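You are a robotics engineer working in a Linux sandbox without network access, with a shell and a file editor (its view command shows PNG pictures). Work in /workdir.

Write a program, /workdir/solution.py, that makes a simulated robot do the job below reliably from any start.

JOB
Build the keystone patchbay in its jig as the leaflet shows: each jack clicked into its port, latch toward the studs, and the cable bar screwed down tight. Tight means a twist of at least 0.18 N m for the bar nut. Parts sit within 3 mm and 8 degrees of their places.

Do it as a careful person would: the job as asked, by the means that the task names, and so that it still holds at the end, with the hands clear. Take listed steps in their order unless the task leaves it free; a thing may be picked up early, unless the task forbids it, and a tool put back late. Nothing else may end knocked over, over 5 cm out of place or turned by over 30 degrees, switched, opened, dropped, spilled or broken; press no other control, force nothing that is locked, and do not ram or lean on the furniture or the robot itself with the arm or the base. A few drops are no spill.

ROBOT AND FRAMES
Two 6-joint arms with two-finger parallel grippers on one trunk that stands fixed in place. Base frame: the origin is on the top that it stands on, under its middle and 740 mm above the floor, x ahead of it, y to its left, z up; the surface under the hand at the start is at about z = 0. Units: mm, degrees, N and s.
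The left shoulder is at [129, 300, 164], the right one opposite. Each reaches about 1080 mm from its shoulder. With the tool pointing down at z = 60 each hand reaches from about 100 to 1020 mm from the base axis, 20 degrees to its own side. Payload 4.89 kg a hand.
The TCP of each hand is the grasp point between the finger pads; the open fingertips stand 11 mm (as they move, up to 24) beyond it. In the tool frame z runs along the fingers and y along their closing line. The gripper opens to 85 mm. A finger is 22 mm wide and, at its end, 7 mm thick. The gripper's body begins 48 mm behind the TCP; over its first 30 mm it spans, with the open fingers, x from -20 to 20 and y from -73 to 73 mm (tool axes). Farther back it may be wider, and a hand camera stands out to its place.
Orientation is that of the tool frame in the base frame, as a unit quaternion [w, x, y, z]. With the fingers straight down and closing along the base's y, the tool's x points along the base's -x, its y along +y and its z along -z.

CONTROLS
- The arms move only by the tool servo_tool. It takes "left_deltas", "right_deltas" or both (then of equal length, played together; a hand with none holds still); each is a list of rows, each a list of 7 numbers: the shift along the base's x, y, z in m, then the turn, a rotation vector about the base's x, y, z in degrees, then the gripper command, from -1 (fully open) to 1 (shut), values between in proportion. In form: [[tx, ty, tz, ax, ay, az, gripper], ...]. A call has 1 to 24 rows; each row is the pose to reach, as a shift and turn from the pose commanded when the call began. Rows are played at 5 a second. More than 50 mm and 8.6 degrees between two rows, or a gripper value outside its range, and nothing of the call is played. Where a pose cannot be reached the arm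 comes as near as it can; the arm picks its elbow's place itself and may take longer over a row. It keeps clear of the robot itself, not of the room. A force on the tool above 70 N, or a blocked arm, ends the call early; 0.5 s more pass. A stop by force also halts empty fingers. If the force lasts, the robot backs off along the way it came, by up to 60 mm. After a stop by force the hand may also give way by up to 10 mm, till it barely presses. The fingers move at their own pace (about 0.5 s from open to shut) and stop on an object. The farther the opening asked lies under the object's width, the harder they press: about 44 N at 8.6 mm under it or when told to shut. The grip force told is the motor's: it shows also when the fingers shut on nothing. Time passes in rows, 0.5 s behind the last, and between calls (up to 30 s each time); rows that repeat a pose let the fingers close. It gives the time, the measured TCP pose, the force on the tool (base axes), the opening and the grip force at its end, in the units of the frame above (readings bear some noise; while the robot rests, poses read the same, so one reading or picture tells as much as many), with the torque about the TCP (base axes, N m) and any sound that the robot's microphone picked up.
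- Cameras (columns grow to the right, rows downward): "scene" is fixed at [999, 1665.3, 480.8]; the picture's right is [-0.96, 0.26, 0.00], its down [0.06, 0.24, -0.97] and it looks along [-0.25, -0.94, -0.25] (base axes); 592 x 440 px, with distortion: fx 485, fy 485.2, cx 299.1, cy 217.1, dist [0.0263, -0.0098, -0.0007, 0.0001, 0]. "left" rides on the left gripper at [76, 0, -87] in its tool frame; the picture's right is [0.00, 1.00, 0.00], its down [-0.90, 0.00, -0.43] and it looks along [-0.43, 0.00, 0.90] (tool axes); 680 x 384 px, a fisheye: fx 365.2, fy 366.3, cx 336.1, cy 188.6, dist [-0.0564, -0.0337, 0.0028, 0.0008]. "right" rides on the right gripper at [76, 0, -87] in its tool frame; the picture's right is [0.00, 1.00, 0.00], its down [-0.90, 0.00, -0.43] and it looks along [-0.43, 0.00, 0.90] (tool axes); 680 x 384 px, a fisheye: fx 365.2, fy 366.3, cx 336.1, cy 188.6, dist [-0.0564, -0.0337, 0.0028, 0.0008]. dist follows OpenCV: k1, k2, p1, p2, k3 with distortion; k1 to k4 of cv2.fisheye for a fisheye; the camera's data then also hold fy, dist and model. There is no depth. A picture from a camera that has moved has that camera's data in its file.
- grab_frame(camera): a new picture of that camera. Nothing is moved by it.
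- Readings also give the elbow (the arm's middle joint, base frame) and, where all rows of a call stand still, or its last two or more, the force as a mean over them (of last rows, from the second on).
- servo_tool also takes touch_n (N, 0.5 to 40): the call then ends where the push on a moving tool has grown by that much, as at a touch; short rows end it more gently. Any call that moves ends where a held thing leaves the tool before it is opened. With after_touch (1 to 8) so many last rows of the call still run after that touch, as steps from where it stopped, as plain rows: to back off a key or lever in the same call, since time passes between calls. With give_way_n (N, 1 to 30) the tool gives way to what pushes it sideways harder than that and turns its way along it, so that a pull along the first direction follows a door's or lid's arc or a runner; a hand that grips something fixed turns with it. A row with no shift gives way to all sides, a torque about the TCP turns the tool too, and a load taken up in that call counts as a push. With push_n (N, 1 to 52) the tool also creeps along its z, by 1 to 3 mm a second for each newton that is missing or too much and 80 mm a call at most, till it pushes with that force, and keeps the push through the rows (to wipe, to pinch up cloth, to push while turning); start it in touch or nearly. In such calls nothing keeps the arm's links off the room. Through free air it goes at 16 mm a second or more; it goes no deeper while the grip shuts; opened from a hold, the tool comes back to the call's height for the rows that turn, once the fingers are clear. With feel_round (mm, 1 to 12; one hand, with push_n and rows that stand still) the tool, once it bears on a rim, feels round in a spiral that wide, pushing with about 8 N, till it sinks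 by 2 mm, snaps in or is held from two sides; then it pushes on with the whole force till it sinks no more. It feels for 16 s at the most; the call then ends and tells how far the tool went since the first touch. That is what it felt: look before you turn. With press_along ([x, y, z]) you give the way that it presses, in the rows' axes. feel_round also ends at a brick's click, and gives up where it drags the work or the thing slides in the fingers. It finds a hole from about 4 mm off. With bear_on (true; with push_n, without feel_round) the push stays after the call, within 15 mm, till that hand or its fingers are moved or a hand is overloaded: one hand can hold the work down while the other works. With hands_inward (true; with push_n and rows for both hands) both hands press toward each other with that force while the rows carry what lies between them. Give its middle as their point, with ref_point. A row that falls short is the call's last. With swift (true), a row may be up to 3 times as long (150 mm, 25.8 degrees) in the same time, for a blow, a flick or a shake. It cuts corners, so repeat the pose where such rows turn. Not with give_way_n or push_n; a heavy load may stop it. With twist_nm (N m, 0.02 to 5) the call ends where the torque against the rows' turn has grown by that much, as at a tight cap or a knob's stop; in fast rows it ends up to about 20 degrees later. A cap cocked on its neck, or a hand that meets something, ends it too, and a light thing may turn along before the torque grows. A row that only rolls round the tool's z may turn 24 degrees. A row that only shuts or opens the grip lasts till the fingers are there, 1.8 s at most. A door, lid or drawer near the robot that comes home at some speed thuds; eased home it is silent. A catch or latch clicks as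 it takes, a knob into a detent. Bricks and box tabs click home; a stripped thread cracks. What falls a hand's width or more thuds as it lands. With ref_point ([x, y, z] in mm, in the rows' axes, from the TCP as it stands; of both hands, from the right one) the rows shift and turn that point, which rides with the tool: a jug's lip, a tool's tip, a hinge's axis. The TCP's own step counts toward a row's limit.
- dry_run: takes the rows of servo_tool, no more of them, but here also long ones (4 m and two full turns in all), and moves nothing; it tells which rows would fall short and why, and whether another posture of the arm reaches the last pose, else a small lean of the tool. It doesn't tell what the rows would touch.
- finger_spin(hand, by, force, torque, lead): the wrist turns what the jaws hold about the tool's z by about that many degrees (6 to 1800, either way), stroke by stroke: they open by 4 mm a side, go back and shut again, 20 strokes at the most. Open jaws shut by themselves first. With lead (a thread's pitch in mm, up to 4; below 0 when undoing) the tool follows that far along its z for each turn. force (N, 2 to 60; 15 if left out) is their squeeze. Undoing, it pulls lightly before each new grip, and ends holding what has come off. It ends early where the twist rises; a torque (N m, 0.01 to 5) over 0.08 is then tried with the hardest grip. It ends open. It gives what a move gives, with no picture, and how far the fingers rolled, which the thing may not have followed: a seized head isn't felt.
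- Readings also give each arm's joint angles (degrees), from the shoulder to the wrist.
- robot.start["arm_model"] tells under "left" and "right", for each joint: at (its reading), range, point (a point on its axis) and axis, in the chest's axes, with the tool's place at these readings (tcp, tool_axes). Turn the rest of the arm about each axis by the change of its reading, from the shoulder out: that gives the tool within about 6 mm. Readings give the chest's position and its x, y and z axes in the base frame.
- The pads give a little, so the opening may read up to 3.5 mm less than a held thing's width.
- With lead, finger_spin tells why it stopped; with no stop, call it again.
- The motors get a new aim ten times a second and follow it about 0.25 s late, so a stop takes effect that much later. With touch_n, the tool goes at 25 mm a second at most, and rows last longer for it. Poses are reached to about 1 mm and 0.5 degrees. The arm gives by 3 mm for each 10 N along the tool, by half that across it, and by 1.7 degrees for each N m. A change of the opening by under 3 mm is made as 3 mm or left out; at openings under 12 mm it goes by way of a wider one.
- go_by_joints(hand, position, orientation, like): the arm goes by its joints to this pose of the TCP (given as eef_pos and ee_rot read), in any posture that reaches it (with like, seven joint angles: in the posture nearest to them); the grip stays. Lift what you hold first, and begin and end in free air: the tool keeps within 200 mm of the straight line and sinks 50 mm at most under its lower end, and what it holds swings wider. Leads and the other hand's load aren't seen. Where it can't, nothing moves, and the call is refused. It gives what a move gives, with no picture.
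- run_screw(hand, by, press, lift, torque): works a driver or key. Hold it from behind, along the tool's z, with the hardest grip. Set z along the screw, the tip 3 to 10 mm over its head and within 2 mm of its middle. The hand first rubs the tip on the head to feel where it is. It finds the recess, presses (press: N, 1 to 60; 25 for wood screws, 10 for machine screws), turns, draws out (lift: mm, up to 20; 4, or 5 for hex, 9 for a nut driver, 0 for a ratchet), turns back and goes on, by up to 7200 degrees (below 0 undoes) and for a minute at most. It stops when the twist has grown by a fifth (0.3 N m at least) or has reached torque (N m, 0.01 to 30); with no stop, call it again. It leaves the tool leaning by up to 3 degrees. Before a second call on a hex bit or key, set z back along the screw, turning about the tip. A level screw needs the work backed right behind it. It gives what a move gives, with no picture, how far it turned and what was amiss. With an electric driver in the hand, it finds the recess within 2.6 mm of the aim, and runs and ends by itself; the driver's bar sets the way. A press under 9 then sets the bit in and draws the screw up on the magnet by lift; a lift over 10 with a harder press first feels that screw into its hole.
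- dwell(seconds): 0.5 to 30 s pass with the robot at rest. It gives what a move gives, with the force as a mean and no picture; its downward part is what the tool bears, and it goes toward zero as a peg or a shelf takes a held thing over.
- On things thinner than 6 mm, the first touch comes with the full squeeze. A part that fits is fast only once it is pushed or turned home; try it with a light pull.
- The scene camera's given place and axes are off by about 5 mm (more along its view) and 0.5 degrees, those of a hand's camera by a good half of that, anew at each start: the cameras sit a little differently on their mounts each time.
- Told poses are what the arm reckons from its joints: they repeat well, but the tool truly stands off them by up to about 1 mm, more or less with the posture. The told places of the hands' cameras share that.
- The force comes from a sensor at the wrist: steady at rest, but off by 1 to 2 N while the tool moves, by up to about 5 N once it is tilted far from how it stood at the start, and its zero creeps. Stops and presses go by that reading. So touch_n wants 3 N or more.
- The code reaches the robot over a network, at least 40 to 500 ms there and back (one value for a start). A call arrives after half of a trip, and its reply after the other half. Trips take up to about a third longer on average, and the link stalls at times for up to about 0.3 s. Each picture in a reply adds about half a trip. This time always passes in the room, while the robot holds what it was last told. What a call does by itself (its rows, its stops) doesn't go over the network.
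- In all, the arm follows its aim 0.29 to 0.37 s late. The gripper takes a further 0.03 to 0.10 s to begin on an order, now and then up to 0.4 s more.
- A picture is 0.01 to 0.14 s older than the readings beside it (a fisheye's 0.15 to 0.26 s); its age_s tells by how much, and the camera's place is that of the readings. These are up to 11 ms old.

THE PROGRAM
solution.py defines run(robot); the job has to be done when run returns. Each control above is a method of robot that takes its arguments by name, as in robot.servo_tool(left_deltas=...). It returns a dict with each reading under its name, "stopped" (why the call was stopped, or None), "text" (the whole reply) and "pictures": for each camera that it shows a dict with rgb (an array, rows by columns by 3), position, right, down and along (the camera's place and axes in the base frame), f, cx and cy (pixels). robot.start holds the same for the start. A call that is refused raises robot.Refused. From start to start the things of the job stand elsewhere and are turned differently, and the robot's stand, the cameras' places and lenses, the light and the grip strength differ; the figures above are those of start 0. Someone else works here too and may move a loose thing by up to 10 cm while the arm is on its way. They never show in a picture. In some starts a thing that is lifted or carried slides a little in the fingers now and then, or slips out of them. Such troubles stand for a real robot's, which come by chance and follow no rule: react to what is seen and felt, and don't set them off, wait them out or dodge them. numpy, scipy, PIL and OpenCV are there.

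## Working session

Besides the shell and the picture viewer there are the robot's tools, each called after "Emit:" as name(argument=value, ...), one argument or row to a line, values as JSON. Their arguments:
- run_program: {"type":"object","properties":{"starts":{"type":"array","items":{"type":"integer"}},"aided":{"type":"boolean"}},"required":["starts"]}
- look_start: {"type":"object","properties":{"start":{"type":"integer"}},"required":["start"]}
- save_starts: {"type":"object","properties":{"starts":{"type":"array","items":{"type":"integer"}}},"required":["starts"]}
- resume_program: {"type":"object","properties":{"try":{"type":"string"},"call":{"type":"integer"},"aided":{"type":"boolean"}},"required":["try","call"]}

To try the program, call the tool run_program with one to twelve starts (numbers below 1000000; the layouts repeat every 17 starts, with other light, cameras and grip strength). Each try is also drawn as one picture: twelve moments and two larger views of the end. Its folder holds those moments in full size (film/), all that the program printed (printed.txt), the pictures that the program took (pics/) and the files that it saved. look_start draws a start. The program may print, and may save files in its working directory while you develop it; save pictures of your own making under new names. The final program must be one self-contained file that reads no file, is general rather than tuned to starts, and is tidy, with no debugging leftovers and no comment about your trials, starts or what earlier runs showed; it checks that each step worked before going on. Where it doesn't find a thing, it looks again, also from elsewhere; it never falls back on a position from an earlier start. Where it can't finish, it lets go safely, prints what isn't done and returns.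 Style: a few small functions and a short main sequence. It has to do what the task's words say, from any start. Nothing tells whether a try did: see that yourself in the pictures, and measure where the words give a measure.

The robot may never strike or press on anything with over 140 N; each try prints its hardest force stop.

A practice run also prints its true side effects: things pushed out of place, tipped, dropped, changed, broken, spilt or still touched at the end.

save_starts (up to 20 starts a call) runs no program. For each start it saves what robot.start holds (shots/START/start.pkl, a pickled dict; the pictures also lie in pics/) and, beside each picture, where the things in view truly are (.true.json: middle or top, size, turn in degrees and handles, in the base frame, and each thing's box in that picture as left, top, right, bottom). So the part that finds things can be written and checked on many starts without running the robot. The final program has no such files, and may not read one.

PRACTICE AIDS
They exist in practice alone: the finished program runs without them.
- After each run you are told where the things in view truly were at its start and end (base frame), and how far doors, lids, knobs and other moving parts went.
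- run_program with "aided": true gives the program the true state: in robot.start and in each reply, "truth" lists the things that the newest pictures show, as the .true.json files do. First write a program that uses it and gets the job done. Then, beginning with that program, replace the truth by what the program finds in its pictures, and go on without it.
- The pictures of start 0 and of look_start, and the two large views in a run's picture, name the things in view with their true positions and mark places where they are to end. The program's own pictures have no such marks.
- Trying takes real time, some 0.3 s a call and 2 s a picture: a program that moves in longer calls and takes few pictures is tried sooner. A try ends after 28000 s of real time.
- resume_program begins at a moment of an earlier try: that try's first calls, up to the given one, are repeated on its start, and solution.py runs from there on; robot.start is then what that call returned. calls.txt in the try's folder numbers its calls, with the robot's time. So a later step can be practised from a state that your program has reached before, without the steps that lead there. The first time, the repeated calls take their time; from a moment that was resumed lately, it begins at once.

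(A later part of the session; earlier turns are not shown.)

```bash
cd /workdir; cat src/a_geometry.py src/b_models.py src/c_vision.py
```

```text
import collections
import contextlib
import functools
import itertools

import cv2
import numpy as np
from scipy import linalg, ndimage
from scipy.sparse import csgraph
from scipy.spatial.transform import Rotation

X, Y, Z = np.eye(3)


# ---------------------------------------------------------------- frames

def unit(v):
    return v / np.linalg.norm(v, axis=-1, keepdims=True)


def frame(axes=np.eye(3), origin=(0, 0, 0)):
    pose = np.eye(4)
    pose[:3, :3], pose[:3, 3] = axes, origin
    return pose


def shift(x=0.0, y=0.0, z=0.0):
    return frame(origin=(x, y, z))


def turn(axis, degrees=1.0):
    return frame(cv2.Rodrigues(np.radians(np.asarray(axis, float) * degrees))[0])


def inverse(pose):
    return frame(pose[:3, :3].T, -pose[:3, :3].T @ pose[:3, 3])


def carry(pose, points):
    return np.asarray(points) @ pose[:3, :3].T + pose[:3, 3]


def nudged(pose, step):
    """The pose after a shift (mm) and a turn about its own origin (degrees), both in base axes."""
    return frame(turn(step[3:])[:3, :3] @ pose[:3, :3], pose[:3, 3] + step[:3])


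def step_between(start, goal):
    spin = Rotation.from_matrix(goal[:3, :3] @ start[:3, :3].T).as_rotvec(degrees=True)
    return np.r_[goal[:3, 3] - start[:3, 3], spin]


def apart(a, b):
    """Distance (mm) and angle (degrees) between two poses."""
    step = step_between(a, b)
    return np.linalg.norm(step[:3]), np.linalg.norm(step[3:])


def heading(v):
    return np.degrees(np.arctan2(v[1], v[0]))


# ---------------------------------------------------------------- shapes

BODY, CAP, DARK, OTHER = range(4)


class Piece:
    """A convex solid between two polygons."""

    def __init__(self, bottom, top, paint=OTHER):
        self.corners, self.paint = np.vstack([bottom, top]), paint
        self.middle = self.corners.mean(0)
        self.radius = np.linalg.norm(self.corners - self.middle, axis=1).max()
        normals = np.vstack([np.cross(np.roll(bottom, -1, 0) - bottom, top - bottom),
                             [np.cross(ring[1] - ring[0], ring[2] - ring[0]) for ring in (bottom, top)]])
        anchors = np.vstack([bottom, bottom[0], top[0]])
        self.normals = unit(normals * np.sign((normals * (anchors - self.middle)).sum(1))[:, None])
        self.offsets = (self.normals * anchors).sum(1)


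def moved(shape, pose):
    return [Piece(*np.split(carry(pose, piece.corners), 2), piece.paint) for piece in shape]


def oblong(x0, x1, y0, y1, z):
    return np.array([[x0, y0, z], [x1, y0, z], [x1, y1, z], [x0, y1, z]], float)


def box(x0, x1, y0, y1, z0, z1, paint=OTHER):
    return Piece(oblong(x0, x1, y0, y1, z0), oblong(x0, x1, y0, y1, z1), paint)


def drum(radius, z0, z1, paint=OTHER, x=0.0, y=0.0, sides=12):
    angles = np.arange(sides) * 2 * np.pi / sides
    reach = radius * 2 / (1 + np.cos(np.pi / sides))
    ring = np.c_[x + reach * np.cos(angles), y + reach * np.sin(angles), np.zeros(sides)]
    return Piece(ring + z0 * Z, ring + z1 * Z, paint)


# ---------------------------------------------------------------- the hand and the kit

CAMERA_MOUNT = frame([[0, -0.9028, -0.4300], [1, 0, 0], [0, -0.4300, 0.9028]], (76.3, 0, -86.9))
LENS_BLUR = 1.2
MISFIT_SCALE = 14.0
ANY_WAY = [22 * unit(np.array(way)) for way in itertools.product((-1, 0, 1), repeat=2) if any(way)]


def fingertip(gap):
    """How far the fingertips stand beyond the TCP at this opening."""
    return 24.2 - 57 * (1 - np.sqrt(1 - (gap / 114 - 0.096) ** 2))


def finger_shape(gap):
    tip, half = fingertip(gap), gap / 2
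    return [box(-11, 11, *sorted(side * np.array([half, half + thick])), tip - 45, tip - back)
            for side in (-1, 1) for thick, back in ((7, 0), (13, 7))]


class Kind:
    """A kind of part about the middle of its bounding box: how it can rest, be gripped and be turned into itself."""

    def __init__(self, name, shape, rests, grips, depths, offsets=(0,), safe_rests=1, twins=(np.eye(4),),
                 tilts=ANY_WAY, spare_grips=()):
        corners = np.vstack([piece.corners for piece in shape])
        self.name, self.rests, self.safe_rests, self.twins, self.tilts = name, rests, safe_rests, twins, tilts
        self.middle, self.half = (corners.max(0) + corners.min(0)) / 2, np.ptp(corners, axis=0) / 2
        self.shape, self.corners = moved(shape, shift(*-self.middle)), corners - self.middle
        self.grasps = self.grasps_about(grips, depths, offsets)
        depths = [depth for depth in (3.5, 0, -3) if depth > -self.half.min()]
        self.spare_grasps = self.grasps_about([*grips, turn(X, 90)], depths, (0, -7, 7, -12, 12))
        self.spare_grasps += [(grasp, cost + 15) for grasp, cost in self.grasps_about(spare_grips, depths[:2], [0])]

    def grasps_about(self, grips, depths, offsets):
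        """Tool poses in the part's frame, each with a cost: from all round some closing lines, deep and shallow."""
        return [(grip @ turn(Y, angle) @ turn(Z, flip) @ shift(offset, 0, depth - fingertip(self.width(grip))),
                 2 * order + depths[0] - depth + abs(offset)) for order, grip in enumerate(grips)
                for angle in range(0, 360, 15) for flip in (0, 180) for depth in depths for offset in offsets]

    def width(self, grasp):
        return 2 * np.abs(grasp[:3, 1]) @ self.half

    def balls(self):
        """A row of balls that covers it."""
        radius = np.hypot(*np.sort(self.half)[:2])
        end = np.eye(3)[self.half.argmax()] * (self.half.max() - 0.4 * radius)
        return rod_balls([(-end, end, radius)])

    def lowered(self, pose, level):
        """The pose raised or lowered until the part touches this level."""
        return shift(z=level - carry(pose, self.corners)[:, 2].min()) @ pose

    def resting(self, rest, ground, step):
        """Its poses on a point of the ground, resting in one way and turned in steps of so many degrees."""
        yaws = [0] if self.round(rest) else range(0, 360, step)
        return [self.lowered(shift(*ground) @ turn(Z, yaw) @ rest, ground[2]) for yaw in yaws]

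    def tilted(self, pose):
        """Poses that it may take instead of a flat one if it leans on something."""
        return [nudged(pose, np.r_[0, 0, 0, carry(turn(Z, heading(pose[:, 0])), (*tilt, 0))]) for tilt in self.tilts]

    def round(self, pose):
        """Whether it looks the same at any yaw in this pose."""
        return len(self.twins) > 4 and abs(pose[2, 2]) > 0.9

    def sameness(self, pose):
        """A stiffness against the turn that makes no difference to a round part."""
        axis = np.r_[0, 0, 0, pose[:3, 2]]
        return 1e6 * (len(self.twins) > 4) * np.outer(axis, axis)


def twins(step, flips=(0, 180)):
    return [turn(Z, yaw) @ turn(X, flip) for flip in flips for yaw in range(0, 360, step)]


# A jack's z runs from its nose to its cap, and its y points to the latch.
JACK = Kind("jack", [
    Piece(oblong(-5.7, 5.7, -6.5, 6.5, 0), oblong(-7.2, 7.2, -8.05, 8.05, 1.7), BODY),
    box(-7.2, 7.2, -8.05, 8.05, 1.7, 9.3, BODY), box(-8.1, 8.1, -9.65, 9.65, 9.3, 26.1, BODY),
    box(-4.3, 4.3, 10.2, 13, 10.9, 26.1, BODY), box(-4.3, 4.3, 10.2, 14.9, 26.1, 28.5, BODY),
    box(-6.85, 6.85, -8, 8, 26.1, 31.2, CAP), box(-2.35, 2.35, -7.5, 7.5, 31, 31.3, BODY),
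    box(-6, 6, -4.5, 4.5, -0.05, 0.1, DARK),
    *(box(x - 1.35, x + 1.35, y - 0.85, y + 0.85, 31, 31.3) for x in (-5.2, 5.2) for y in (-5.3, -1.8, 1.8, 5.3))],
    rests=[np.eye(4), turn(Y, 90), turn(Y, -90), turn(X, 90), turn(X, -83), turn(X, 180)],
    grips=[shift(z=2.9), shift(0, -2.6, 2.4) @ turn(Z, 90), shift(y=-2.6) @ turn(X, 90)], depths=(3.5, 0.5, -2.5),
    safe_rests=3, spare_grips=[turn(axis, angle) @ grip for angle in (40, -40)
                               for axis, grip in ((X, np.eye(4)), (Y, turn(Z, 90)), (Z, np.eye(4)))])
SPACER = Kind("spacer", [drum(7, 0.1, 33.9, BODY, sides=16), drum(6.9, 0, 34, CAP, sides=16),
                         drum(3.2, -0.1, 34.1, DARK)],
              rests=[np.eye(4), turn(Y, 90)], grips=[np.eye(4)], depths=(0, -4), twins=twins(30))
NUT = Kind("nut", [drum(13, 6, 15, BODY, sides=20), drum(7.6, 0, 6, sides=16), drum(3.1, -0.1, 15.1, DARK)],
           rests=[np.eye(4), turn(Y, 90), turn(Y, 47.5), turn(Y, 180)], grips=[shift(z=3)], depths=(6.5, 3, 0),
           offsets=(0, -8, 8), safe_rests=2, twins=twins(30, [0]))
BAR = Kind("bar", [box(-120, 120, -9, 9, 0, 5, CAP), *(drum(3.2, -0.1, 5.1, DARK, x) for x in (-108, 108)),
                   *(drum(2, -0.1, 5.1, DARK, x, sides=8) for x in range(-84, 85, 24))],
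           rests=[np.eye(4), turn(X, 90)], grips=[shift(x) for x in (0, -40, 40)], depths=(4, 0.5), twins=twins(180),
           tilts=list(itertools.product(range(-60, 91, 30), range(-12, 13, 3))),
           spare_grips=[shift(x) @ turn(X, roll) for roll in (0, 90) for x in (-80, 80, -110, 110)])

# The panel's frame lies on the table under its middle: x from port 1 to port 8, y toward the studs.
BOARD_TOP, PANEL_TOP, REST_TOP, STUD_TOP = 8.0, 16.2, 20.0, 62.3
PORTS = {number: np.array([24.0 * number - 108, -4.8]) for number in range(1, 9)}
STUDS = [np.array([x, 13.9]) for x in (-108.0, 108.0)]


def panel_shape():
    webs = np.r_[-127, [x + side for x, _ in PORTS.values() for side in (-7.6, 7.6)], 127].reshape(-1, 2)
    plates = [(-127, 127, -26.9, -13.2), (-127, 127, 3.6, 26.9)] + [(*web, -13.2, 3.6) for web in webs]
    corners = [(*sorted(np.multiply(xs, a)), *sorted(np.multiply(ys, b))) for a in (-1, 1) for b in (-1, 1)
               for xs, ys in (((109.5, 127.9), (27.8, 33.2)), ((127.9, 133.3), (13.7, 33.2)))]
    return ([box(*plate, BOARD_TOP, PANEL_TOP) for plate in plates]
            + [box(*corner, BOARD_TOP, 14.3) for corner in corners]
            + [drum(2.7, PANEL_TOP, STUD_TOP, OTHER, *stud, 6) for stud in STUDS]
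            + [box(-121, -102.6, -24.2, -11.7, 15, PANEL_TOP + 0.2)])


PANEL = panel_shape()


# ---------------------------------------------------------------- pictures

class Shot:
    """One picture of a hand camera, with the true camera pose as far as it is known."""

    def __init__(self, picture, arm, rods):
        self.lens, self.arm, self.gap = picture, arm, arm.gap
        self.rgb = picture["rgb"].astype(np.float32)
        axes = np.array([picture["right"], picture["down"], picture["along"]], float).T
        self.told = frame(Rotation.from_matrix(axes).as_matrix(), picture["position"])
        self.tool = self.told @ inverse(CAMERA_MOUNT)
        self.blockers = np.vstack([placed(hand_balls(round(self.gap)), self.tool) + (0, 0, 0, 3), rod_balls(rods)])

    @property
    def pose(self):
        return self.told @ self.arm.mount_error

    def project(self, points):
        x, y, z = np.moveaxis(carry(inverse(self.pose), points), -1, 0)
        radius = np.maximum(np.hypot(x, y), 1e-9)
        angle = np.minimum(np.arctan2(radius, z), 1.15)
        bent = angle * np.polyval([*self.lens["dist"][::-1], 1], angle ** 2) / radius
        return np.stack([self.lens["cx"] + self.lens["f"] * x * bent,
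                         self.lens["cy"] + self.lens["fy"] * y * bent], -1).astype(np.float32)

    def sample(self, points, blur=0.0):
        """The colours at a grid of points, and which of them lie in the picture."""
        pixels = self.project(points)
        size = np.array(self.rgb.shape[1::-1])
        inside = ((pixels > 1) & (pixels < size - 2)).all(-1)
        inside &= np.linalg.norm(pixels - size / 2, axis=-1) < 0.48 * size[0]
        rgb = cv2.GaussianBlur(self.rgb, (0, 0), blur) if blur > 0.3 else self.rgb
        return cv2.remap(rgb, pixels, None, cv2.INTER_LINEAR, borderMode=cv2.BORDER_REPLICATE), inside

    def top_view(self, points):
        """The colours at a grid of points, and which of them are in the picture and not behind the robot."""
        rgb, inside = self.sample(points)
        toward, radius = self.blockers[:, :3] - self.pose[:3, 3], self.blockers[:, 3]
        tangent = np.sqrt(np.maximum((toward ** 2).sum(1) - radius ** 2, 0))
        hidden = unit(points[::4, ::4] - self.pose[:3, 3]) @ toward[tangent > radius].T > tangent[tangent > radius]
        return rgb, inside & (cv2.resize(hidden.any(-1).astype(np.float32), inside.shape[::-1]) == 0)


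def cast(eye, rays, shape, pose):
    """Depth, face number and paint of what each ray hits first on a shape."""
    start, ways = carry(inverse(pose), eye), (pose[:3, :3].T @ rays.T).astype(np.float32)
    depth = np.full(len(rays), np.inf, np.float32)
    face, paint = np.zeros(len(rays), int), np.full(len(rays), OTHER)
    for number, piece in enumerate(shape):
        toward = (piece.middle - start).astype(np.float32)
        least = np.sqrt(toward @ toward - piece.radius ** 2) if toward @ toward > piece.radius ** 2 else -np.inf
        near = np.flatnonzero(toward @ ways > least)
        room = (piece.offsets - piece.normals @ start).astype(np.float32)
        if not len(near) or room.min() >= 0:
            continue
        rate = (piece.normals / (room[:, None] + 1e-9)).astype(np.float32) @ ways[:, near]
        front = np.flatnonzero(room < 0)
        enter = rate[front].min(0)
        hit = (enter > np.maximum(rate[room >= 0].max(0), 1e-9)) & (enter * depth[near] > 1)
        near = near[hit]
        depth[near], paint[near] = 1 / enter[hit], piece.paint
        face[near] = 32 * number + front[rate[front][:, hit].argmin(0)]
    return depth, face, paint


class Patch:
    """A window of a shot, redrawn as a pinhole picture about a point, to compare shapes with."""

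    def __init__(self, shot, centre, size, scale, scene=(), right=None):
        self.eye, self.scale = shot.pose[:3, 3], scale
        along = unit(centre - self.eye)
        down = unit(np.cross(along, shot.pose[:3, 0] if right is None else right))
        self.axes = np.array([np.cross(down, along), down, along]).T
        self.range = np.linalg.norm(centre - self.eye)
        self.focal = scale * self.range
        width, height = (int(side * scale) for side in size)
        self.size = height, width
        rows, columns = np.mgrid[:height, :width]
        self.grid = np.stack([columns - (width - 1) / 2, rows - (height - 1) / 2, 0 * rows + self.focal], -1)
        zoom = self.focal / shot.lens["f"]
        self.rgb, self.inside = shot.sample(self.eye + self.grid @ self.axes.T, 0.6 / zoom)
        self.blur = np.hypot(LENS_BLUR * zoom, 0.7)
        dither = np.stack([(columns * 0.755 + rows * 0.57) % 1, (columns * 0.57 + rows * 0.755 + 0.5) % 1,
                           0 * rows + 0.5], -1) - 0.5
        self.rays = unit((self.grid + dither).reshape(-1, 3) @ self.axes.T)
        self.depth, self.face = np.full(len(self.rays), 1e4, np.float32), np.zeros(len(self.rays), int)
        for number, (shape, pose) in enumerate([(finger_shape(shot.gap), shot.tool), *scene]):
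            depth, face, _ = cast(self.eye, self.rays, shape, pose)
            nearer = depth < self.depth
            self.depth[nearer], self.face[nearer] = depth[nearer], face[nearer] + 8192 * (number + 1)

    def draw(self, shape, pose):
        """Depth (infinite off the shape), face number and paint per pixel, with the scene around it."""
        depth, face, paint = cast(self.eye, self.rays, shape, pose)
        seen = depth < self.depth + 3
        maps = np.where(seen, depth, np.inf), np.where(seen, face + 1, self.face), np.where(seen, paint, OTHER)
        return [m.reshape(self.size) for m in maps]

    def shade(self, face):
        """The picture that fits best if the colour varies smoothly within each face."""
        _, face = np.unique(face, return_inverse=True)
        face, cell = face.reshape(self.size), max(2.5 * self.scale, 3)
        rows, columns = np.mgrid[:self.size[0], :self.size[1]] / cell + 1
        high, wide = int(rows.max()) + 3, int(columns.max()) + 3
        slot = ((face * high + (rows + 0.5).astype(int)) * wide + (columns + 0.5).astype(int)).ravel()
        rim = cv2.morphologyEx(face.astype(np.float32), cv2.MORPH_GRADIENT, np.ones((3, 3))) > 0
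        weight = (np.exp(-5 * cv2.GaussianBlur(rim.astype(np.float32), (0, 0), self.blur)) * self.inside).ravel()

        def gather(values):
            sums = np.bincount(slot, weight * values, (face.max() + 1) * high * wide).reshape(-1, high, wide)
            return ndimage.gaussian_filter(sums, (0, 1.2, 1.2), mode="constant", truncate=3)

        total, fitted = gather(1.0) + 1e-6, np.zeros_like(self.rgb)
        lookup = np.stack([columns, rows + face * high], -1).astype(np.float32)
        for _ in range(2):
            rest = (self.rgb - fitted).reshape(-1, 3)
            atlas = np.stack([gather(channel) / total for channel in rest.T], -1).reshape(-1, wide, 3)
            sharp = cv2.remap(atlas.astype(np.float32), lookup, None, cv2.INTER_LINEAR)
            fitted += cv2.GaussianBlur(sharp, (0, 0), self.blur)
        return fitted

    def misfits(self, shape, pose):
        """The misfit on and about a shape at this pose: with it in the scene, and without it."""
        depth, face, _ = self.draw(shape, pose)
        near = ndimage.binary_dilation(depth < np.inf, iterations=6) & self.inside
        errors = (self.rgb - self.shade(faces) for faces in (face, self.face))
        return [np.log1p((error ** 2).sum(-1) / MISFIT_SCALE ** 2)[near].sum() for error in errors]

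    def compare(self, shape, pose):
        """Misfit of the shape at this pose, with its normal equations for a small step of the pose."""
        depth, face, _ = self.draw(shape, pose)
        fitted = self.shade(face)
        error = self.rgb - fitted
        squared = (error ** 2).sum(-1) / MISFIT_SCALE ** 2
        misfit = np.log1p(squared)[self.inside].sum() / self.scale ** 2
        reach = 2 * int(2 * self.blur) + 1
        depth = cv2.erode(np.minimum(depth, 1e4), np.ones((reach, reach)))
        used = (depth < np.minimum(self.depth.reshape(self.size) + 8, 1e4)) & self.inside
        local = unit(self.grid[used]) * depth[used, None]
        d_row, d_column = (g[used] * self.focal / local[:, 2:] for g in np.gradient(fitted, axis=(0, 1)))
        d_along = -(d_column * local[:, :1] + d_row * local[:, 1:2]) / local[:, 2:]
        by_shift = -np.stack([d_column, d_row, d_along], -1) @ self.axes.T
        lever = local @ self.axes.T + self.eye - pose[:3, 3]
        slope = np.concatenate([by_shift, np.radians(np.cross(lever[:, None], by_shift))], -1).reshape(-1, 6)
        weighted = slope.T * np.repeat(1 / (1 + squared[used] / 4), 3) / (MISFIT_SCALE * self.scale) ** 2
        return misfit, weighted @ slope, weighted @ error[used].ravel()


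def holding(give, axes=np.eye(3)):
    """The stiffness that lets a pose give by about so many mm and degrees along and about these axes."""
    both = np.kron(np.eye(2), axes)
    return both @ np.diag(1 / np.square(give)) @ both.T


def refine(shape, start, patches, stiffness, rounds=12):
    """The pose near start at which a shape fits the patches best, and the misfit there."""
    pose, fits = start, []
    for _ in range(rounds):
        misfit, normal, pull = map(sum, zip(*(patch.compare(shape, pose) for patch in patches)))
        away = step_between(start, pose)
        fits.append((misfit + away @ stiffness @ away, pose, misfit))
        step = 1.3 * np.linalg.solve(normal + stiffness, pull - stiffness @ away)
        pose = nudged(pose, step)
        if np.abs(step).max() < 0.06:
            break
    return min(fits, key=lambda fit: fit[0])[1:]
```

```bash
cd /workdir; cat src/d_arm.py src/e_cell.py
```

```text
# ---------------------------------------------------------------- clearances

class Trouble(Exception):
    """A step did not go as planned."""


class Missing(Trouble):
    """A part was not found, though it was looked for everywhere."""


@functools.lru_cache(None)
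def hand_balls(gap):
    """Balls (x, y, z, radius in the tool frame) that cover the fingers, the gripper and its camera."""
    tip, half = fingertip(gap), gap / 2
    knuckle, crank = np.array([half + 25, tip - 45]), np.array([57 + gap / 14, -62 - gap / 4])
    finger = [(x, half + 3.5, tip - 3, 3.5) for x in (-8, -3, 3, 8)]
    finger += [(x, half + 6.5, tip - back, 6.5) for x in (-5, 5) for back in (12, 20, 28, 36)]
    finger += [(x, *(knuckle + (crank - knuckle) * t), 9) for x in (-5, 5) for t in (0, 1 / 3, 2 / 3, 1)]
    finger += [(x, y, z, 10) for x in (-10, 10) for y, z in ((half + 10, tip - 47), (half / 2 + 14, -55))]
    body = [(0, y, z, 22) for y in (-20, 20) for z in (-70, -88)] + [(0, 0, z, 42) for z in (-115, -138, -160)]
    camera = [(-42, 0, -92, 17), (-42, 0, -110, 17), (55, 0, -112, 14), (81, 0, -97, 22)]
    return np.vstack([finger, np.multiply(finger, (1, -1, 1, 1)), body, camera])


def placed(balls, pose):
    return np.c_[carry(pose, balls[:, :3]), balls[:, 3]]


def rod_balls(rods):
    """Balls that stand in for rods, each given as two ends and a radius."""
    a, b, radius = (np.array(column) for column in zip(*rods))
    counts = (np.linalg.norm(b - a, axis=1) / radius).astype(int) + 2
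    along = np.concatenate([np.arange(count) / (count - 1) for count in counts])[:, None]
    return np.c_[a.repeat(counts, 0) + along * (b - a).repeat(counts, 0), radius.repeat(counts)]


def rod_distance(balls, rods):
    """The least gap between any ball and any rod."""
    a, b, radius = (np.array(column) for column in zip(*rods))
    offset, span = balls.T[:3, None] - a.T[..., None], (b - a).T[..., None]
    along = np.clip(sum(offset * span) / sum(span * span), 0, 1)
    return (np.sqrt(sum((offset - along * span) ** 2)) - radius[:, None] - balls[:, 3]).min()


class Room:
    """Boxes to keep clear of, each given as a pose and two opposite corners."""

    def __init__(self, boxes):
        boxes = [(inverse(pose @ shift(*np.mean(corners, 0))), np.ptp(corners, axis=0) / 2)
                 for pose, corners in boxes]
        self.into, self.half = (np.array(column) for column in zip(*boxes))

    def clearance(self, balls):
        """The least gap between any ball and any box."""
        x, y, z = (np.abs(self.into[:, axis, :3] @ balls.T[:3] + self.into[:, axis, 3:]) - self.half[:, axis, None]
                   for axis in range(3))
        outside = np.sqrt(sum(np.maximum(beyond, 0) ** 2 for beyond in (x, y, z)))
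        return (outside + np.minimum(np.maximum(np.maximum(x, y), z), 0) - balls[:, 3]).min()


# ---------------------------------------------------------------- arms

UPPER_ARM, FOREARM, WRIST_SIDE, WRIST_LINK, TOOL_LENGTH = 425, 392, 134, 100, 242
TRUNK = [(np.array([0, 0, 0]), np.array([0, 0, 90]), 55), (np.array([0, 0, 90]), np.array([-110, 0, 850]), 28)]
SELF_MARGIN, LINK_MARGIN = 28, 35


def line(start, goal, pace=40.0):
    """Poses on the straight way to a goal, at most pace mm apart."""
    step = step_between(start, goal)
    count = int(max(np.linalg.norm(step[:3]) / pace, np.linalg.norm(step[3:]) / 7)) + 1
    return [nudged(start, step * (i + 1) / count) for i in range(count)]


def pointing(point, yaw, lean=0.0):
    """A tool pose at a point: fingers down, camera on the side opposite yaw, leaning to that side."""
    return shift(*point) @ turn(Z, yaw) @ turn(Y, 180 - lean)


class Arm:
    """One arm: its kinematics, its last readings and its moves."""

    def __init__(self, robot, name):
        self.robot, self.name, self.side = robot, name, 1 if name == "left" else -1
        model = robot.start["arm_model"][name]
        self.shoulder = np.add(robot.start["chest position"], model["point"][0])
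        self.limits = np.delete(model["range"], 2, 0) + (2, -2)
        self.mount_error, self.wood = np.eye(4), None
        self.opening, self.part, self.grasp = 85.0, None, None
        self.read(robot.start)
        self.aim, self.tare = self.pose, self.force

    def read(self, reply):
        w, x, y, z = reply[self.name + "_ee_rot"]
        self.pose = frame(Rotation.from_quat([x, y, z, w]).as_matrix(), reply[self.name + "_eef_pos"])
        self.joints = np.delete(reply[self.name + "_joint angles"], 2)
        self.gap = reply[self.name + "_finger_gap"]
        self.force = np.array(reply[self.name + "_wrist_force"], float)
        self.reply = reply

    def held(self):
        """The pose of the part in the hand."""
        return self.pose @ inverse(self.grasp)

    def balls(self, gap):
        """Balls in the tool frame that cover the hand and what it holds."""
        load = [placed(self.part.kind.balls(), inverse(self.grasp))] if self.part else []
        return np.vstack([hand_balls(round(gap)), *load])

    def solve(self, pose):
        """Joint angles for a tool pose, elbow up and wrist outward, or None."""
        along = pose[:3, 2]
        wrist = pose[:3, 3] - TOOL_LENGTH * along - self.shoulder
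        radius = np.hypot(wrist[0], wrist[1])
        if radius < WRIST_SIDE + 5:
            return None
        swing = np.arctan2(wrist[1], wrist[0]) + self.side * np.arcsin(WRIST_SIDE / radius)
        out, left = np.array([np.cos(swing), np.sin(swing), 0]), np.array([-np.sin(swing), np.cos(swing), 0])
        link = unit(np.array([-along[2] * left[1], along[2] * left[0], along @ out]))
        reach, rise = (wrist - WRIST_LINK * link) @ np.array([out, Z]).T
        cosine = (reach ** 2 + rise ** 2 - UPPER_ARM ** 2 - FOREARM ** 2) / (2 * UPPER_ARM * FOREARM)
        if abs(cosine) > 1:
            return None
        elbow = np.arccos(cosine)
        lift = np.arctan2(reach, rise) - np.arctan2(FOREARM * np.sin(elbow), UPPER_ARM + FOREARM * cosine)
        joints = np.degrees([-self.side * swing, lift, elbow, lift + elbow + np.arctan2(link[2], link @ out),
                             np.arccos(-self.side * along @ left),
                             np.arctan2(-self.side * link @ pose[:3, 1], -link @ pose[:3, 0])])
        fits = (joints > self.limits[:, 0]).all() and (joints < self.limits[:, 1]).all()
        return joints if fits and joints[2] > 15 and 20 < joints[4] < 160 else None

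    def skeleton(self, joints):
        """The tool pose for these joint angles, and the links as rods (end, end, radius)."""
        swing, lift, elbow, pitch, yaw, roll = np.radians(joints)
        out = np.array([np.cos(swing), -self.side * np.sin(swing), 0])
        inward = self.side * np.array([out[1], -out[0], 0])
        bend = self.shoulder + UPPER_ARM * (np.sin(lift) * out + np.cos(lift) * Z)
        end = bend + FOREARM * (np.sin(lift + elbow) * out + np.cos(lift + elbow) * Z)
        dip = lift + elbow - pitch
        link, up = np.cos(dip) * out - np.sin(dip) * Z, np.sin(dip) * out + np.cos(dip) * Z
        along = np.cos(yaw) * inward - np.sin(yaw) * up
        knuckle = end + WRIST_SIDE * inward
        wrist = knuckle + WRIST_LINK * link
        across = self.side * (np.sin(yaw) * inward + np.cos(yaw) * up)
        axes = [self.side * np.sin(roll) * across - np.cos(roll) * link,
                -self.side * np.sin(roll) * link - np.cos(roll) * across, along]
        rods = [(self.shoulder * (1, 1, 0), self.shoulder + 8 * Z, 77),
                (self.shoulder + 38 * inward, self.shoulder + 158 * inward, 56),
                (self.shoulder + 138 * inward, bend + 138 * inward, 50),
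                (bend + 27 * inward, bend + 147 * inward, 57),
                (bend + 7 * inward, end + 7 * inward, 36),
                (end - 13 * inward, knuckle, 44),
                (knuckle - 10 * link, wrist + 10 * link, 44),
                (wrist - 20 * along, wrist + 80 * along, 44)]
        return frame(np.array(axes).T, wrist + TOOL_LENGTH * along), rods

    def clearances(self, joints, hand, room, other):
        """How far the arm with these hand balls stays from the robot (the other arm as rods) and from the room."""
        pose, rods = self.skeleton(joints)
        hand, wrist = placed(hand, pose), rod_balls(rods[5:])
        whole = np.vstack([hand, wrist, rod_balls(rods[2:5])])
        robot = min(rod_distance(hand, rods[:5]), rod_distance(wrist, rods[:3]), rod_distance(whole, other))
        robot = min(robot - SELF_MARGIN, rod_distance(whole, TRUNK))
        whole[len(hand):, 3] += LINK_MARGIN
        return np.array([robot, room.clearance(whole)])

    def swing(self, start, goal):
        """Joint angles on the way from start to goal, close enough together to be rows."""
        count = 1
        while True:
            path = np.linspace(start, goal, count + 1)
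            poses = [self.skeleton(joints)[0] for joints in path]
            excess = max(np.max(np.divide(apart(a, b), (42, 7.2))) for a, b in zip(poses, poses[1:]))
            if excess <= 1:
                return list(path[1:])
            count = int(count * excess) + 1

    def rows(self, poses):
        """The rows for these poses; their turns grow steadily, also past half a turn."""
        rows, last = [], np.zeros(3)
        for pose in poses:
            step = step_between(self.aim, pose)
            other_way = step[3:] * (1 - 360 / max(np.linalg.norm(step[3:]), 1e-6))
            last = min(step[3:], other_way, key=lambda spin: np.linalg.norm(spin - last))
            rows.append([*(step[:3] / 1000), *last, 1 - self.opening / 42.5])
        return rows

    def rehearse(self, poses):
        """Whether the robot finds all of these poses in reach, one after the other."""
        rows = self.rows(poses)
        picks = np.linspace(0, len(rows) - 1, min(len(rows), 24)).round().astype(int)
        try:
            return "fall short" not in self.robot.dry_run(**{self.name + "_deltas": [rows[i] for i in picks]})["text"]
        except self.robot.Refused:
            return False

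    def call(self, control, **arguments):
        try:
            self.read(control(**arguments))
        except self.robot.Refused as refusal:
            raise Trouble(f"the robot refused a move: {refusal}") from refusal

    def servo(self, poses, opening=None, **options):
        """One call through these tool poses; the reason if it was stopped."""
        self.opening = self.opening if opening is None else opening
        self.call(self.robot.servo_tool, **{self.name + "_deltas": self.rows(poses)}, **options)
        astray = self.reply["stopped"] or "push_n" in options or apart(self.pose, poses[-1])[0] > 15
        self.aim = self.pose if astray else poses[-1]
        return self.reply["stopped"]

    def follow(self, poses, opening=None):
        """Run through tool poses in free air."""
        for first in range(0, len(poses), 22):
            stretch = poses[first:first + 22]
            stopped = self.servo(stretch + stretch[-1:], opening)
            error = step_between(stretch[-1], self.pose)
            self.aim = nudged(stretch[-1], error * (0.25 if np.abs(error).max() < 1.5 else 1))
            if stopped or np.abs(error).max() > 5:
                raise Trouble(f"the {self.name} arm did not get through: {stopped or 'it fell short'}")
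        self.tare = self.force

    def move(self, goal, opening=None, pace=40.0):
        self.follow(line(self.aim, goal, pace), opening)

    def lower(self, goal, touch, slow=5.0, beyond=3.0, pace=1.3):
        """Go down to a pose, the last mm slowly, until the hand touches; how far above the pose it ends."""
        near = shift(z=slow) @ goal
        path = line(self.aim, near, 15) if self.aim[2, 3] > near[2, 3] + 2 else []
        path += line(path[-1] if path else self.aim, shift(z=-beyond) @ goal, pace)
        stopped = self.servo(path, touch_n=touch)
        if stopped and "as was asked" not in stopped:
            raise Trouble(f"the {self.name} arm was {stopped}")
        return self.pose[2, 3] - goal[2, 3]

    def push(self, newtons, sideways=(), **options):
        """Push down with a force, also through some shifts across the tool, then ease off; what the robot told."""
        self.servo([self.aim] * 6 + [self.aim @ shift(*step) for step in sideways], push_n=newtons, **options)
        told = self.reply["text"]
        for _ in range(5):
            if self.force[2] - self.tare[2] > 3:
                self.servo([shift(z=0.27 * (self.force[2] - self.tare[2])) @ self.aim] * 4)
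        self.aim = self.pose
        return told

    def grip(self, opening):
        self.servo([self.aim] * 3, opening)

    def rise(self, height):
        """Go straight up from where the hand has been in touch with things."""
        stopped = self.servo(line(self.aim, shift(z=height) @ self.aim, 20) + [shift(z=height) @ self.aim])
        self.aim, self.tare = self.pose, self.force
        if stopped:
            raise Trouble(f"the {self.name} arm was {stopped}")


# ---------------------------------------------------------------- getting about

PARKED = {"left": np.array([-160, -5, 98, 93, 90, -100.0]), "right": np.array([-35, -5, 98, 93, 90, 0.0])}
WIDE_BERTH = np.array([15, 25])
DICE = np.random.default_rng(0)
CLUTTER_TOP, LEAFLET_PLAY = 45.0, 25.0
TABLE = (-3000, -3000, -100), (3000, 3000, 0)
BOARD = (-340, -100, 0), (340, 240, BOARD_TOP)
LEAFLET = shift(0, 265) @ turn(X, -35), ((-255, 0, 0), (255, 150, 335))
RESTS = [((x - 8, 109, 0), (x + 8, 151, REST_TOP)) for x in (-63, 63)]
LEADS = (-590, -112, 0), (-374, 30, 5)
FIXTURES = [((-127, -27, 0), (127, 27, PANEL_TOP)), *RESTS, LEADS,
            *(((x - 12, y - 10, 0), (x + 12, y + 10, 14.3)) for x in (-121.5, 121.5) for y in (-23.5, 23.5)),
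            *(((x - 3, y - 3, 0), (x + 3, y + 3, STUD_TOP)) for x, y in STUDS),
            *(((x - 13, y - 14, 0), (x + 13, y + 14, 13)) for x in (-285, -215, 230, 290) for y in (-25, 45)),
            *(((x - 4, 126, 0), (x + 4, 134, 21)) for x in (-250, -190, 190, 255))]


def viewing(target, yaw, lean, distance):
    """The tool pose that puts a point in the middle of the hand's picture."""
    camera = pointing((0, 0, 0), yaw, lean) @ CAMERA_MOUNT
    return pointing(target - distance * camera[:3, 2] - camera[:3, 3], yaw, lean)


def waypoints(arm, goal, count):
    """Joint angles to pass on the way to a goal: above both ends, drawn up, scattered about those, near the line."""
    def solved(poses):
        return [joints for joints in map(arm.solve, poses) if joints is not None]

    ends = np.array([arm.joints, goal])
    start, end = (arm.skeleton(joints)[0] for joints in ends)
    stops = solved(shift(z=rise) @ pose for pose in (start, end) for rise in (0, 25, 70, 190))
    stops += [np.r_[swing, PARKED[arm.name][1:5], roll] for swing, roll in ends[:, ::5]]
    scatter = DICE.choice(stops, count) + DICE.normal(0, (30, 15, 15, 15, 8, 0), (count, 6))
    scatter[::2, 5] = DICE.uniform(*sorted(ends[:, 5]), count // 2)
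    poses = [arm.skeleton(joints)[0] for joints in scatter]
    for along, lean, roll in np.clip(DICE.uniform(-0.3, 1.3, (count * bool(arm.part), 3)), 0, 1):
        axes = arm.skeleton(ends[0] + (ends[1] - ends[0]) * np.r_[[lean] * 5, roll])[0][:3, :3]
        poses.append(frame(axes, (start + along * (end - start))[:3, 3] + DICE.normal((0, 0, 15), (50, 50, 15))))
    return stops + solved(poses)


class Cell:
    """The two arms and what is known of the things around them. One arm works while the other is parked."""

    def __init__(self, robot):
        self.robot, self.panel, self.parts, self.shunned, self.phantoms = robot, None, [], [], []
        self.arms = [Arm(robot, name) for name in PARKED]

    def loose(self):
        return [part for part in self.parts if not part.fitted]

    def room(self, without=None, floor=CLUTTER_TOP, leaflet_margin=LEAFLET_PLAY):
        """What to keep clear of, with the table raised or sunk to this floor."""
        boxes = [(shift(z=floor), TABLE)]
        if self.panel is not None:
            boxes += [(shift(z=min(floor, 0)) @ self.panel, BOARD),
                      (self.panel @ shift(y=-leaflet_margin) @ LEAFLET[0], LEAFLET[1])]
            boxes += [(self.panel, corners) for corners in FIXTURES]
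        return Room(boxes + [part.box() for part in self.parts if part is not without])

    def idle_rods(self, arm):
        other = next(other for other in self.arms if other is not arm)
        return other.skeleton(PARKED[other.name])[1]

    def routes(self, arm, goal, hand, count):
        """Clear ways to these joint angles by some of so many waypoints, the best first. A part is kept low."""
        other = next(other for other in self.arms if other is not arm)
        around = hand, self.room(), other.skeleton(other.joints)[1]
        least = np.min([arm.clearances(joints, *around) - 3 for joints in (arm.joints, goal)] + [(5, 10)], axis=0)

        def closeness(start, end):
            total = 0
            for joints in DICE.permutation(np.linspace(start, end, int(np.abs(end - start).max() / 3) + 2)):
                margins = arm.clearances(joints, *around)
                if (margins < least).any():
                    return np.inf
                total += np.maximum(WIDE_BERTH - margins, 0).sum() / 16
            return total

        stops = [stop for stop in waypoints(arm, goal, count) if (arm.clearances(stop, *around) >= least).all()]
        stops, tried = np.array([arm.joints, goal, *stops]), set()
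        points = np.array([arm.skeleton(stop)[0][:3, 3] for stop in stops]) * (1, 1, 2) * bool(arm.part)
        costs = 3 + np.abs(stops[:, None] - stops).max(-1) / 5 + np.linalg.norm(points[:, None] - points, axis=-1) / 4
        for _ in range(20 * count):
            lengths, before = csgraph.dijkstra(costs, indices=0, return_predecessors=True)
            if np.isinf(lengths[1]):
                return
            way = [(before[1], 1)]
            while way[0][0]:
                way.insert(0, (before[way[0][0]], way[0][0]))
            leg = min(set(way) - tried, key=min, default=None)
            if leg:
                tried.add(leg)
                costs[leg] += closeness(*stops[list(leg)])
            else:
                yield [joints for start, end in way for joints in arm.swing(stops[start], stops[end])]
                costs[tuple(zip(*way))] += 40

    def way(self, arm, goal, gap, then=()):
        """Tool poses on a clear way to these joint angles, which the robot can follow and go on from to some more."""
        paths = (path for count in (50, 150, 400) for path in self.routes(arm, goal, arm.balls(gap), count))
        for path in itertools.islice(paths, 0 if goal is None else 5):
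            poses = [arm.skeleton(joints)[0] for joints in path]
            if arm.rehearse([*poses, *then]):
                return poses
        raise Trouble(f"the {arm.name} arm finds no clear way")

    def park(self, arm):
        if np.abs(arm.joints - PARKED[arm.name]).max() > 3:
            arm.follow(self.way(arm, PARKED[arm.name], arm.gap))

    def go(self, arm, pose, opening=None, then=()):
        """Park the other arm, then take this one through free air to a tool pose."""
        self.park(next(other for other in self.arms if other is not arm))
        self.arms.sort(key=lambda other: other is not arm)
        arm.follow(self.way(arm, arm.solve(pose), max(arm.gap, opening or 0), then), opening)

    @contextlib.contextmanager
    def trying(self, arm, tool):
        """Remember a tool pose as one to avoid if what is done here ends in trouble."""
        self.shunned.append((arm, tool))
        yield
        self.shunned.pop()

    def shoot(self, arm):
        rods = TRUNK + [rod for each in self.arms for rod in each.skeleton(each.joints)[1][:6]]
        return Shot(self.robot.grab_frame(camera=arm.name)["pictures"][arm.name], arm, rods)

    def viewpoints(self, target, distance, arms, yaw, unlike):
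        """Arms and tool poses with a free view of a point, the handiest and most unlike some shots first."""
        room, found = self.room(), []
        for arm, way, lean in itertools.product(arms, range(0, 360, 30), (0, -25, 18, -45)):
            pose = viewing(target, way, lean, distance)
            joints = arm.solve(pose)
            if joints is None:
                continue
            idle = self.idle_rods(arm)
            margins = arm.clearances(joints, hand_balls(85), room, idle)
            eye = (pose @ CAMERA_MOUNT)[:3, 3]
            sight = rod_balls([(target + 50 * Z, eye, 25)])
            if min(*margins, rod_distance(sight, TRUNK + idle + arm.skeleton(joints)[1][:5])) > 0:
                cost = np.maximum(WIDE_BERTH - margins, 0).sum() * 4 + abs(lean) + 70 * arms.index(arm)
                cost += np.abs(joints - arm.joints).max() / 4 if yaw is None else abs((way - yaw + 180) % 360 - 180)
                for shot in unlike:
                    cost += 400 * max(0.7 - np.linalg.norm(unit(eye - target) - unit(shot.pose[:3, 3] - target)), 0)
                found.append((cost, arm, pose))
        return [choice[1:] for choice in sorted(found, key=lambda choice: choice[0])]

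    def look(self, target, distance, arms=None, yaw=None, unlike=()):
        """A picture of a point from about this far, if possible with the hand turned to this yaw."""
        for farther in (0, 60, 140):
            for arm, pose in self.viewpoints(target, distance + farther, arms or list(self.arms), yaw, unlike)[:3]:
                with contextlib.suppress(Trouble):
                    self.go(arm, pose, 85)
                    return self.shoot(arm)
        raise Trouble("no hand gets a view of that place")

    def two_looks(self, target, distance):
        first = self.look(target, distance)
        return [first, self.look(target, distance, unlike=[first])]
```

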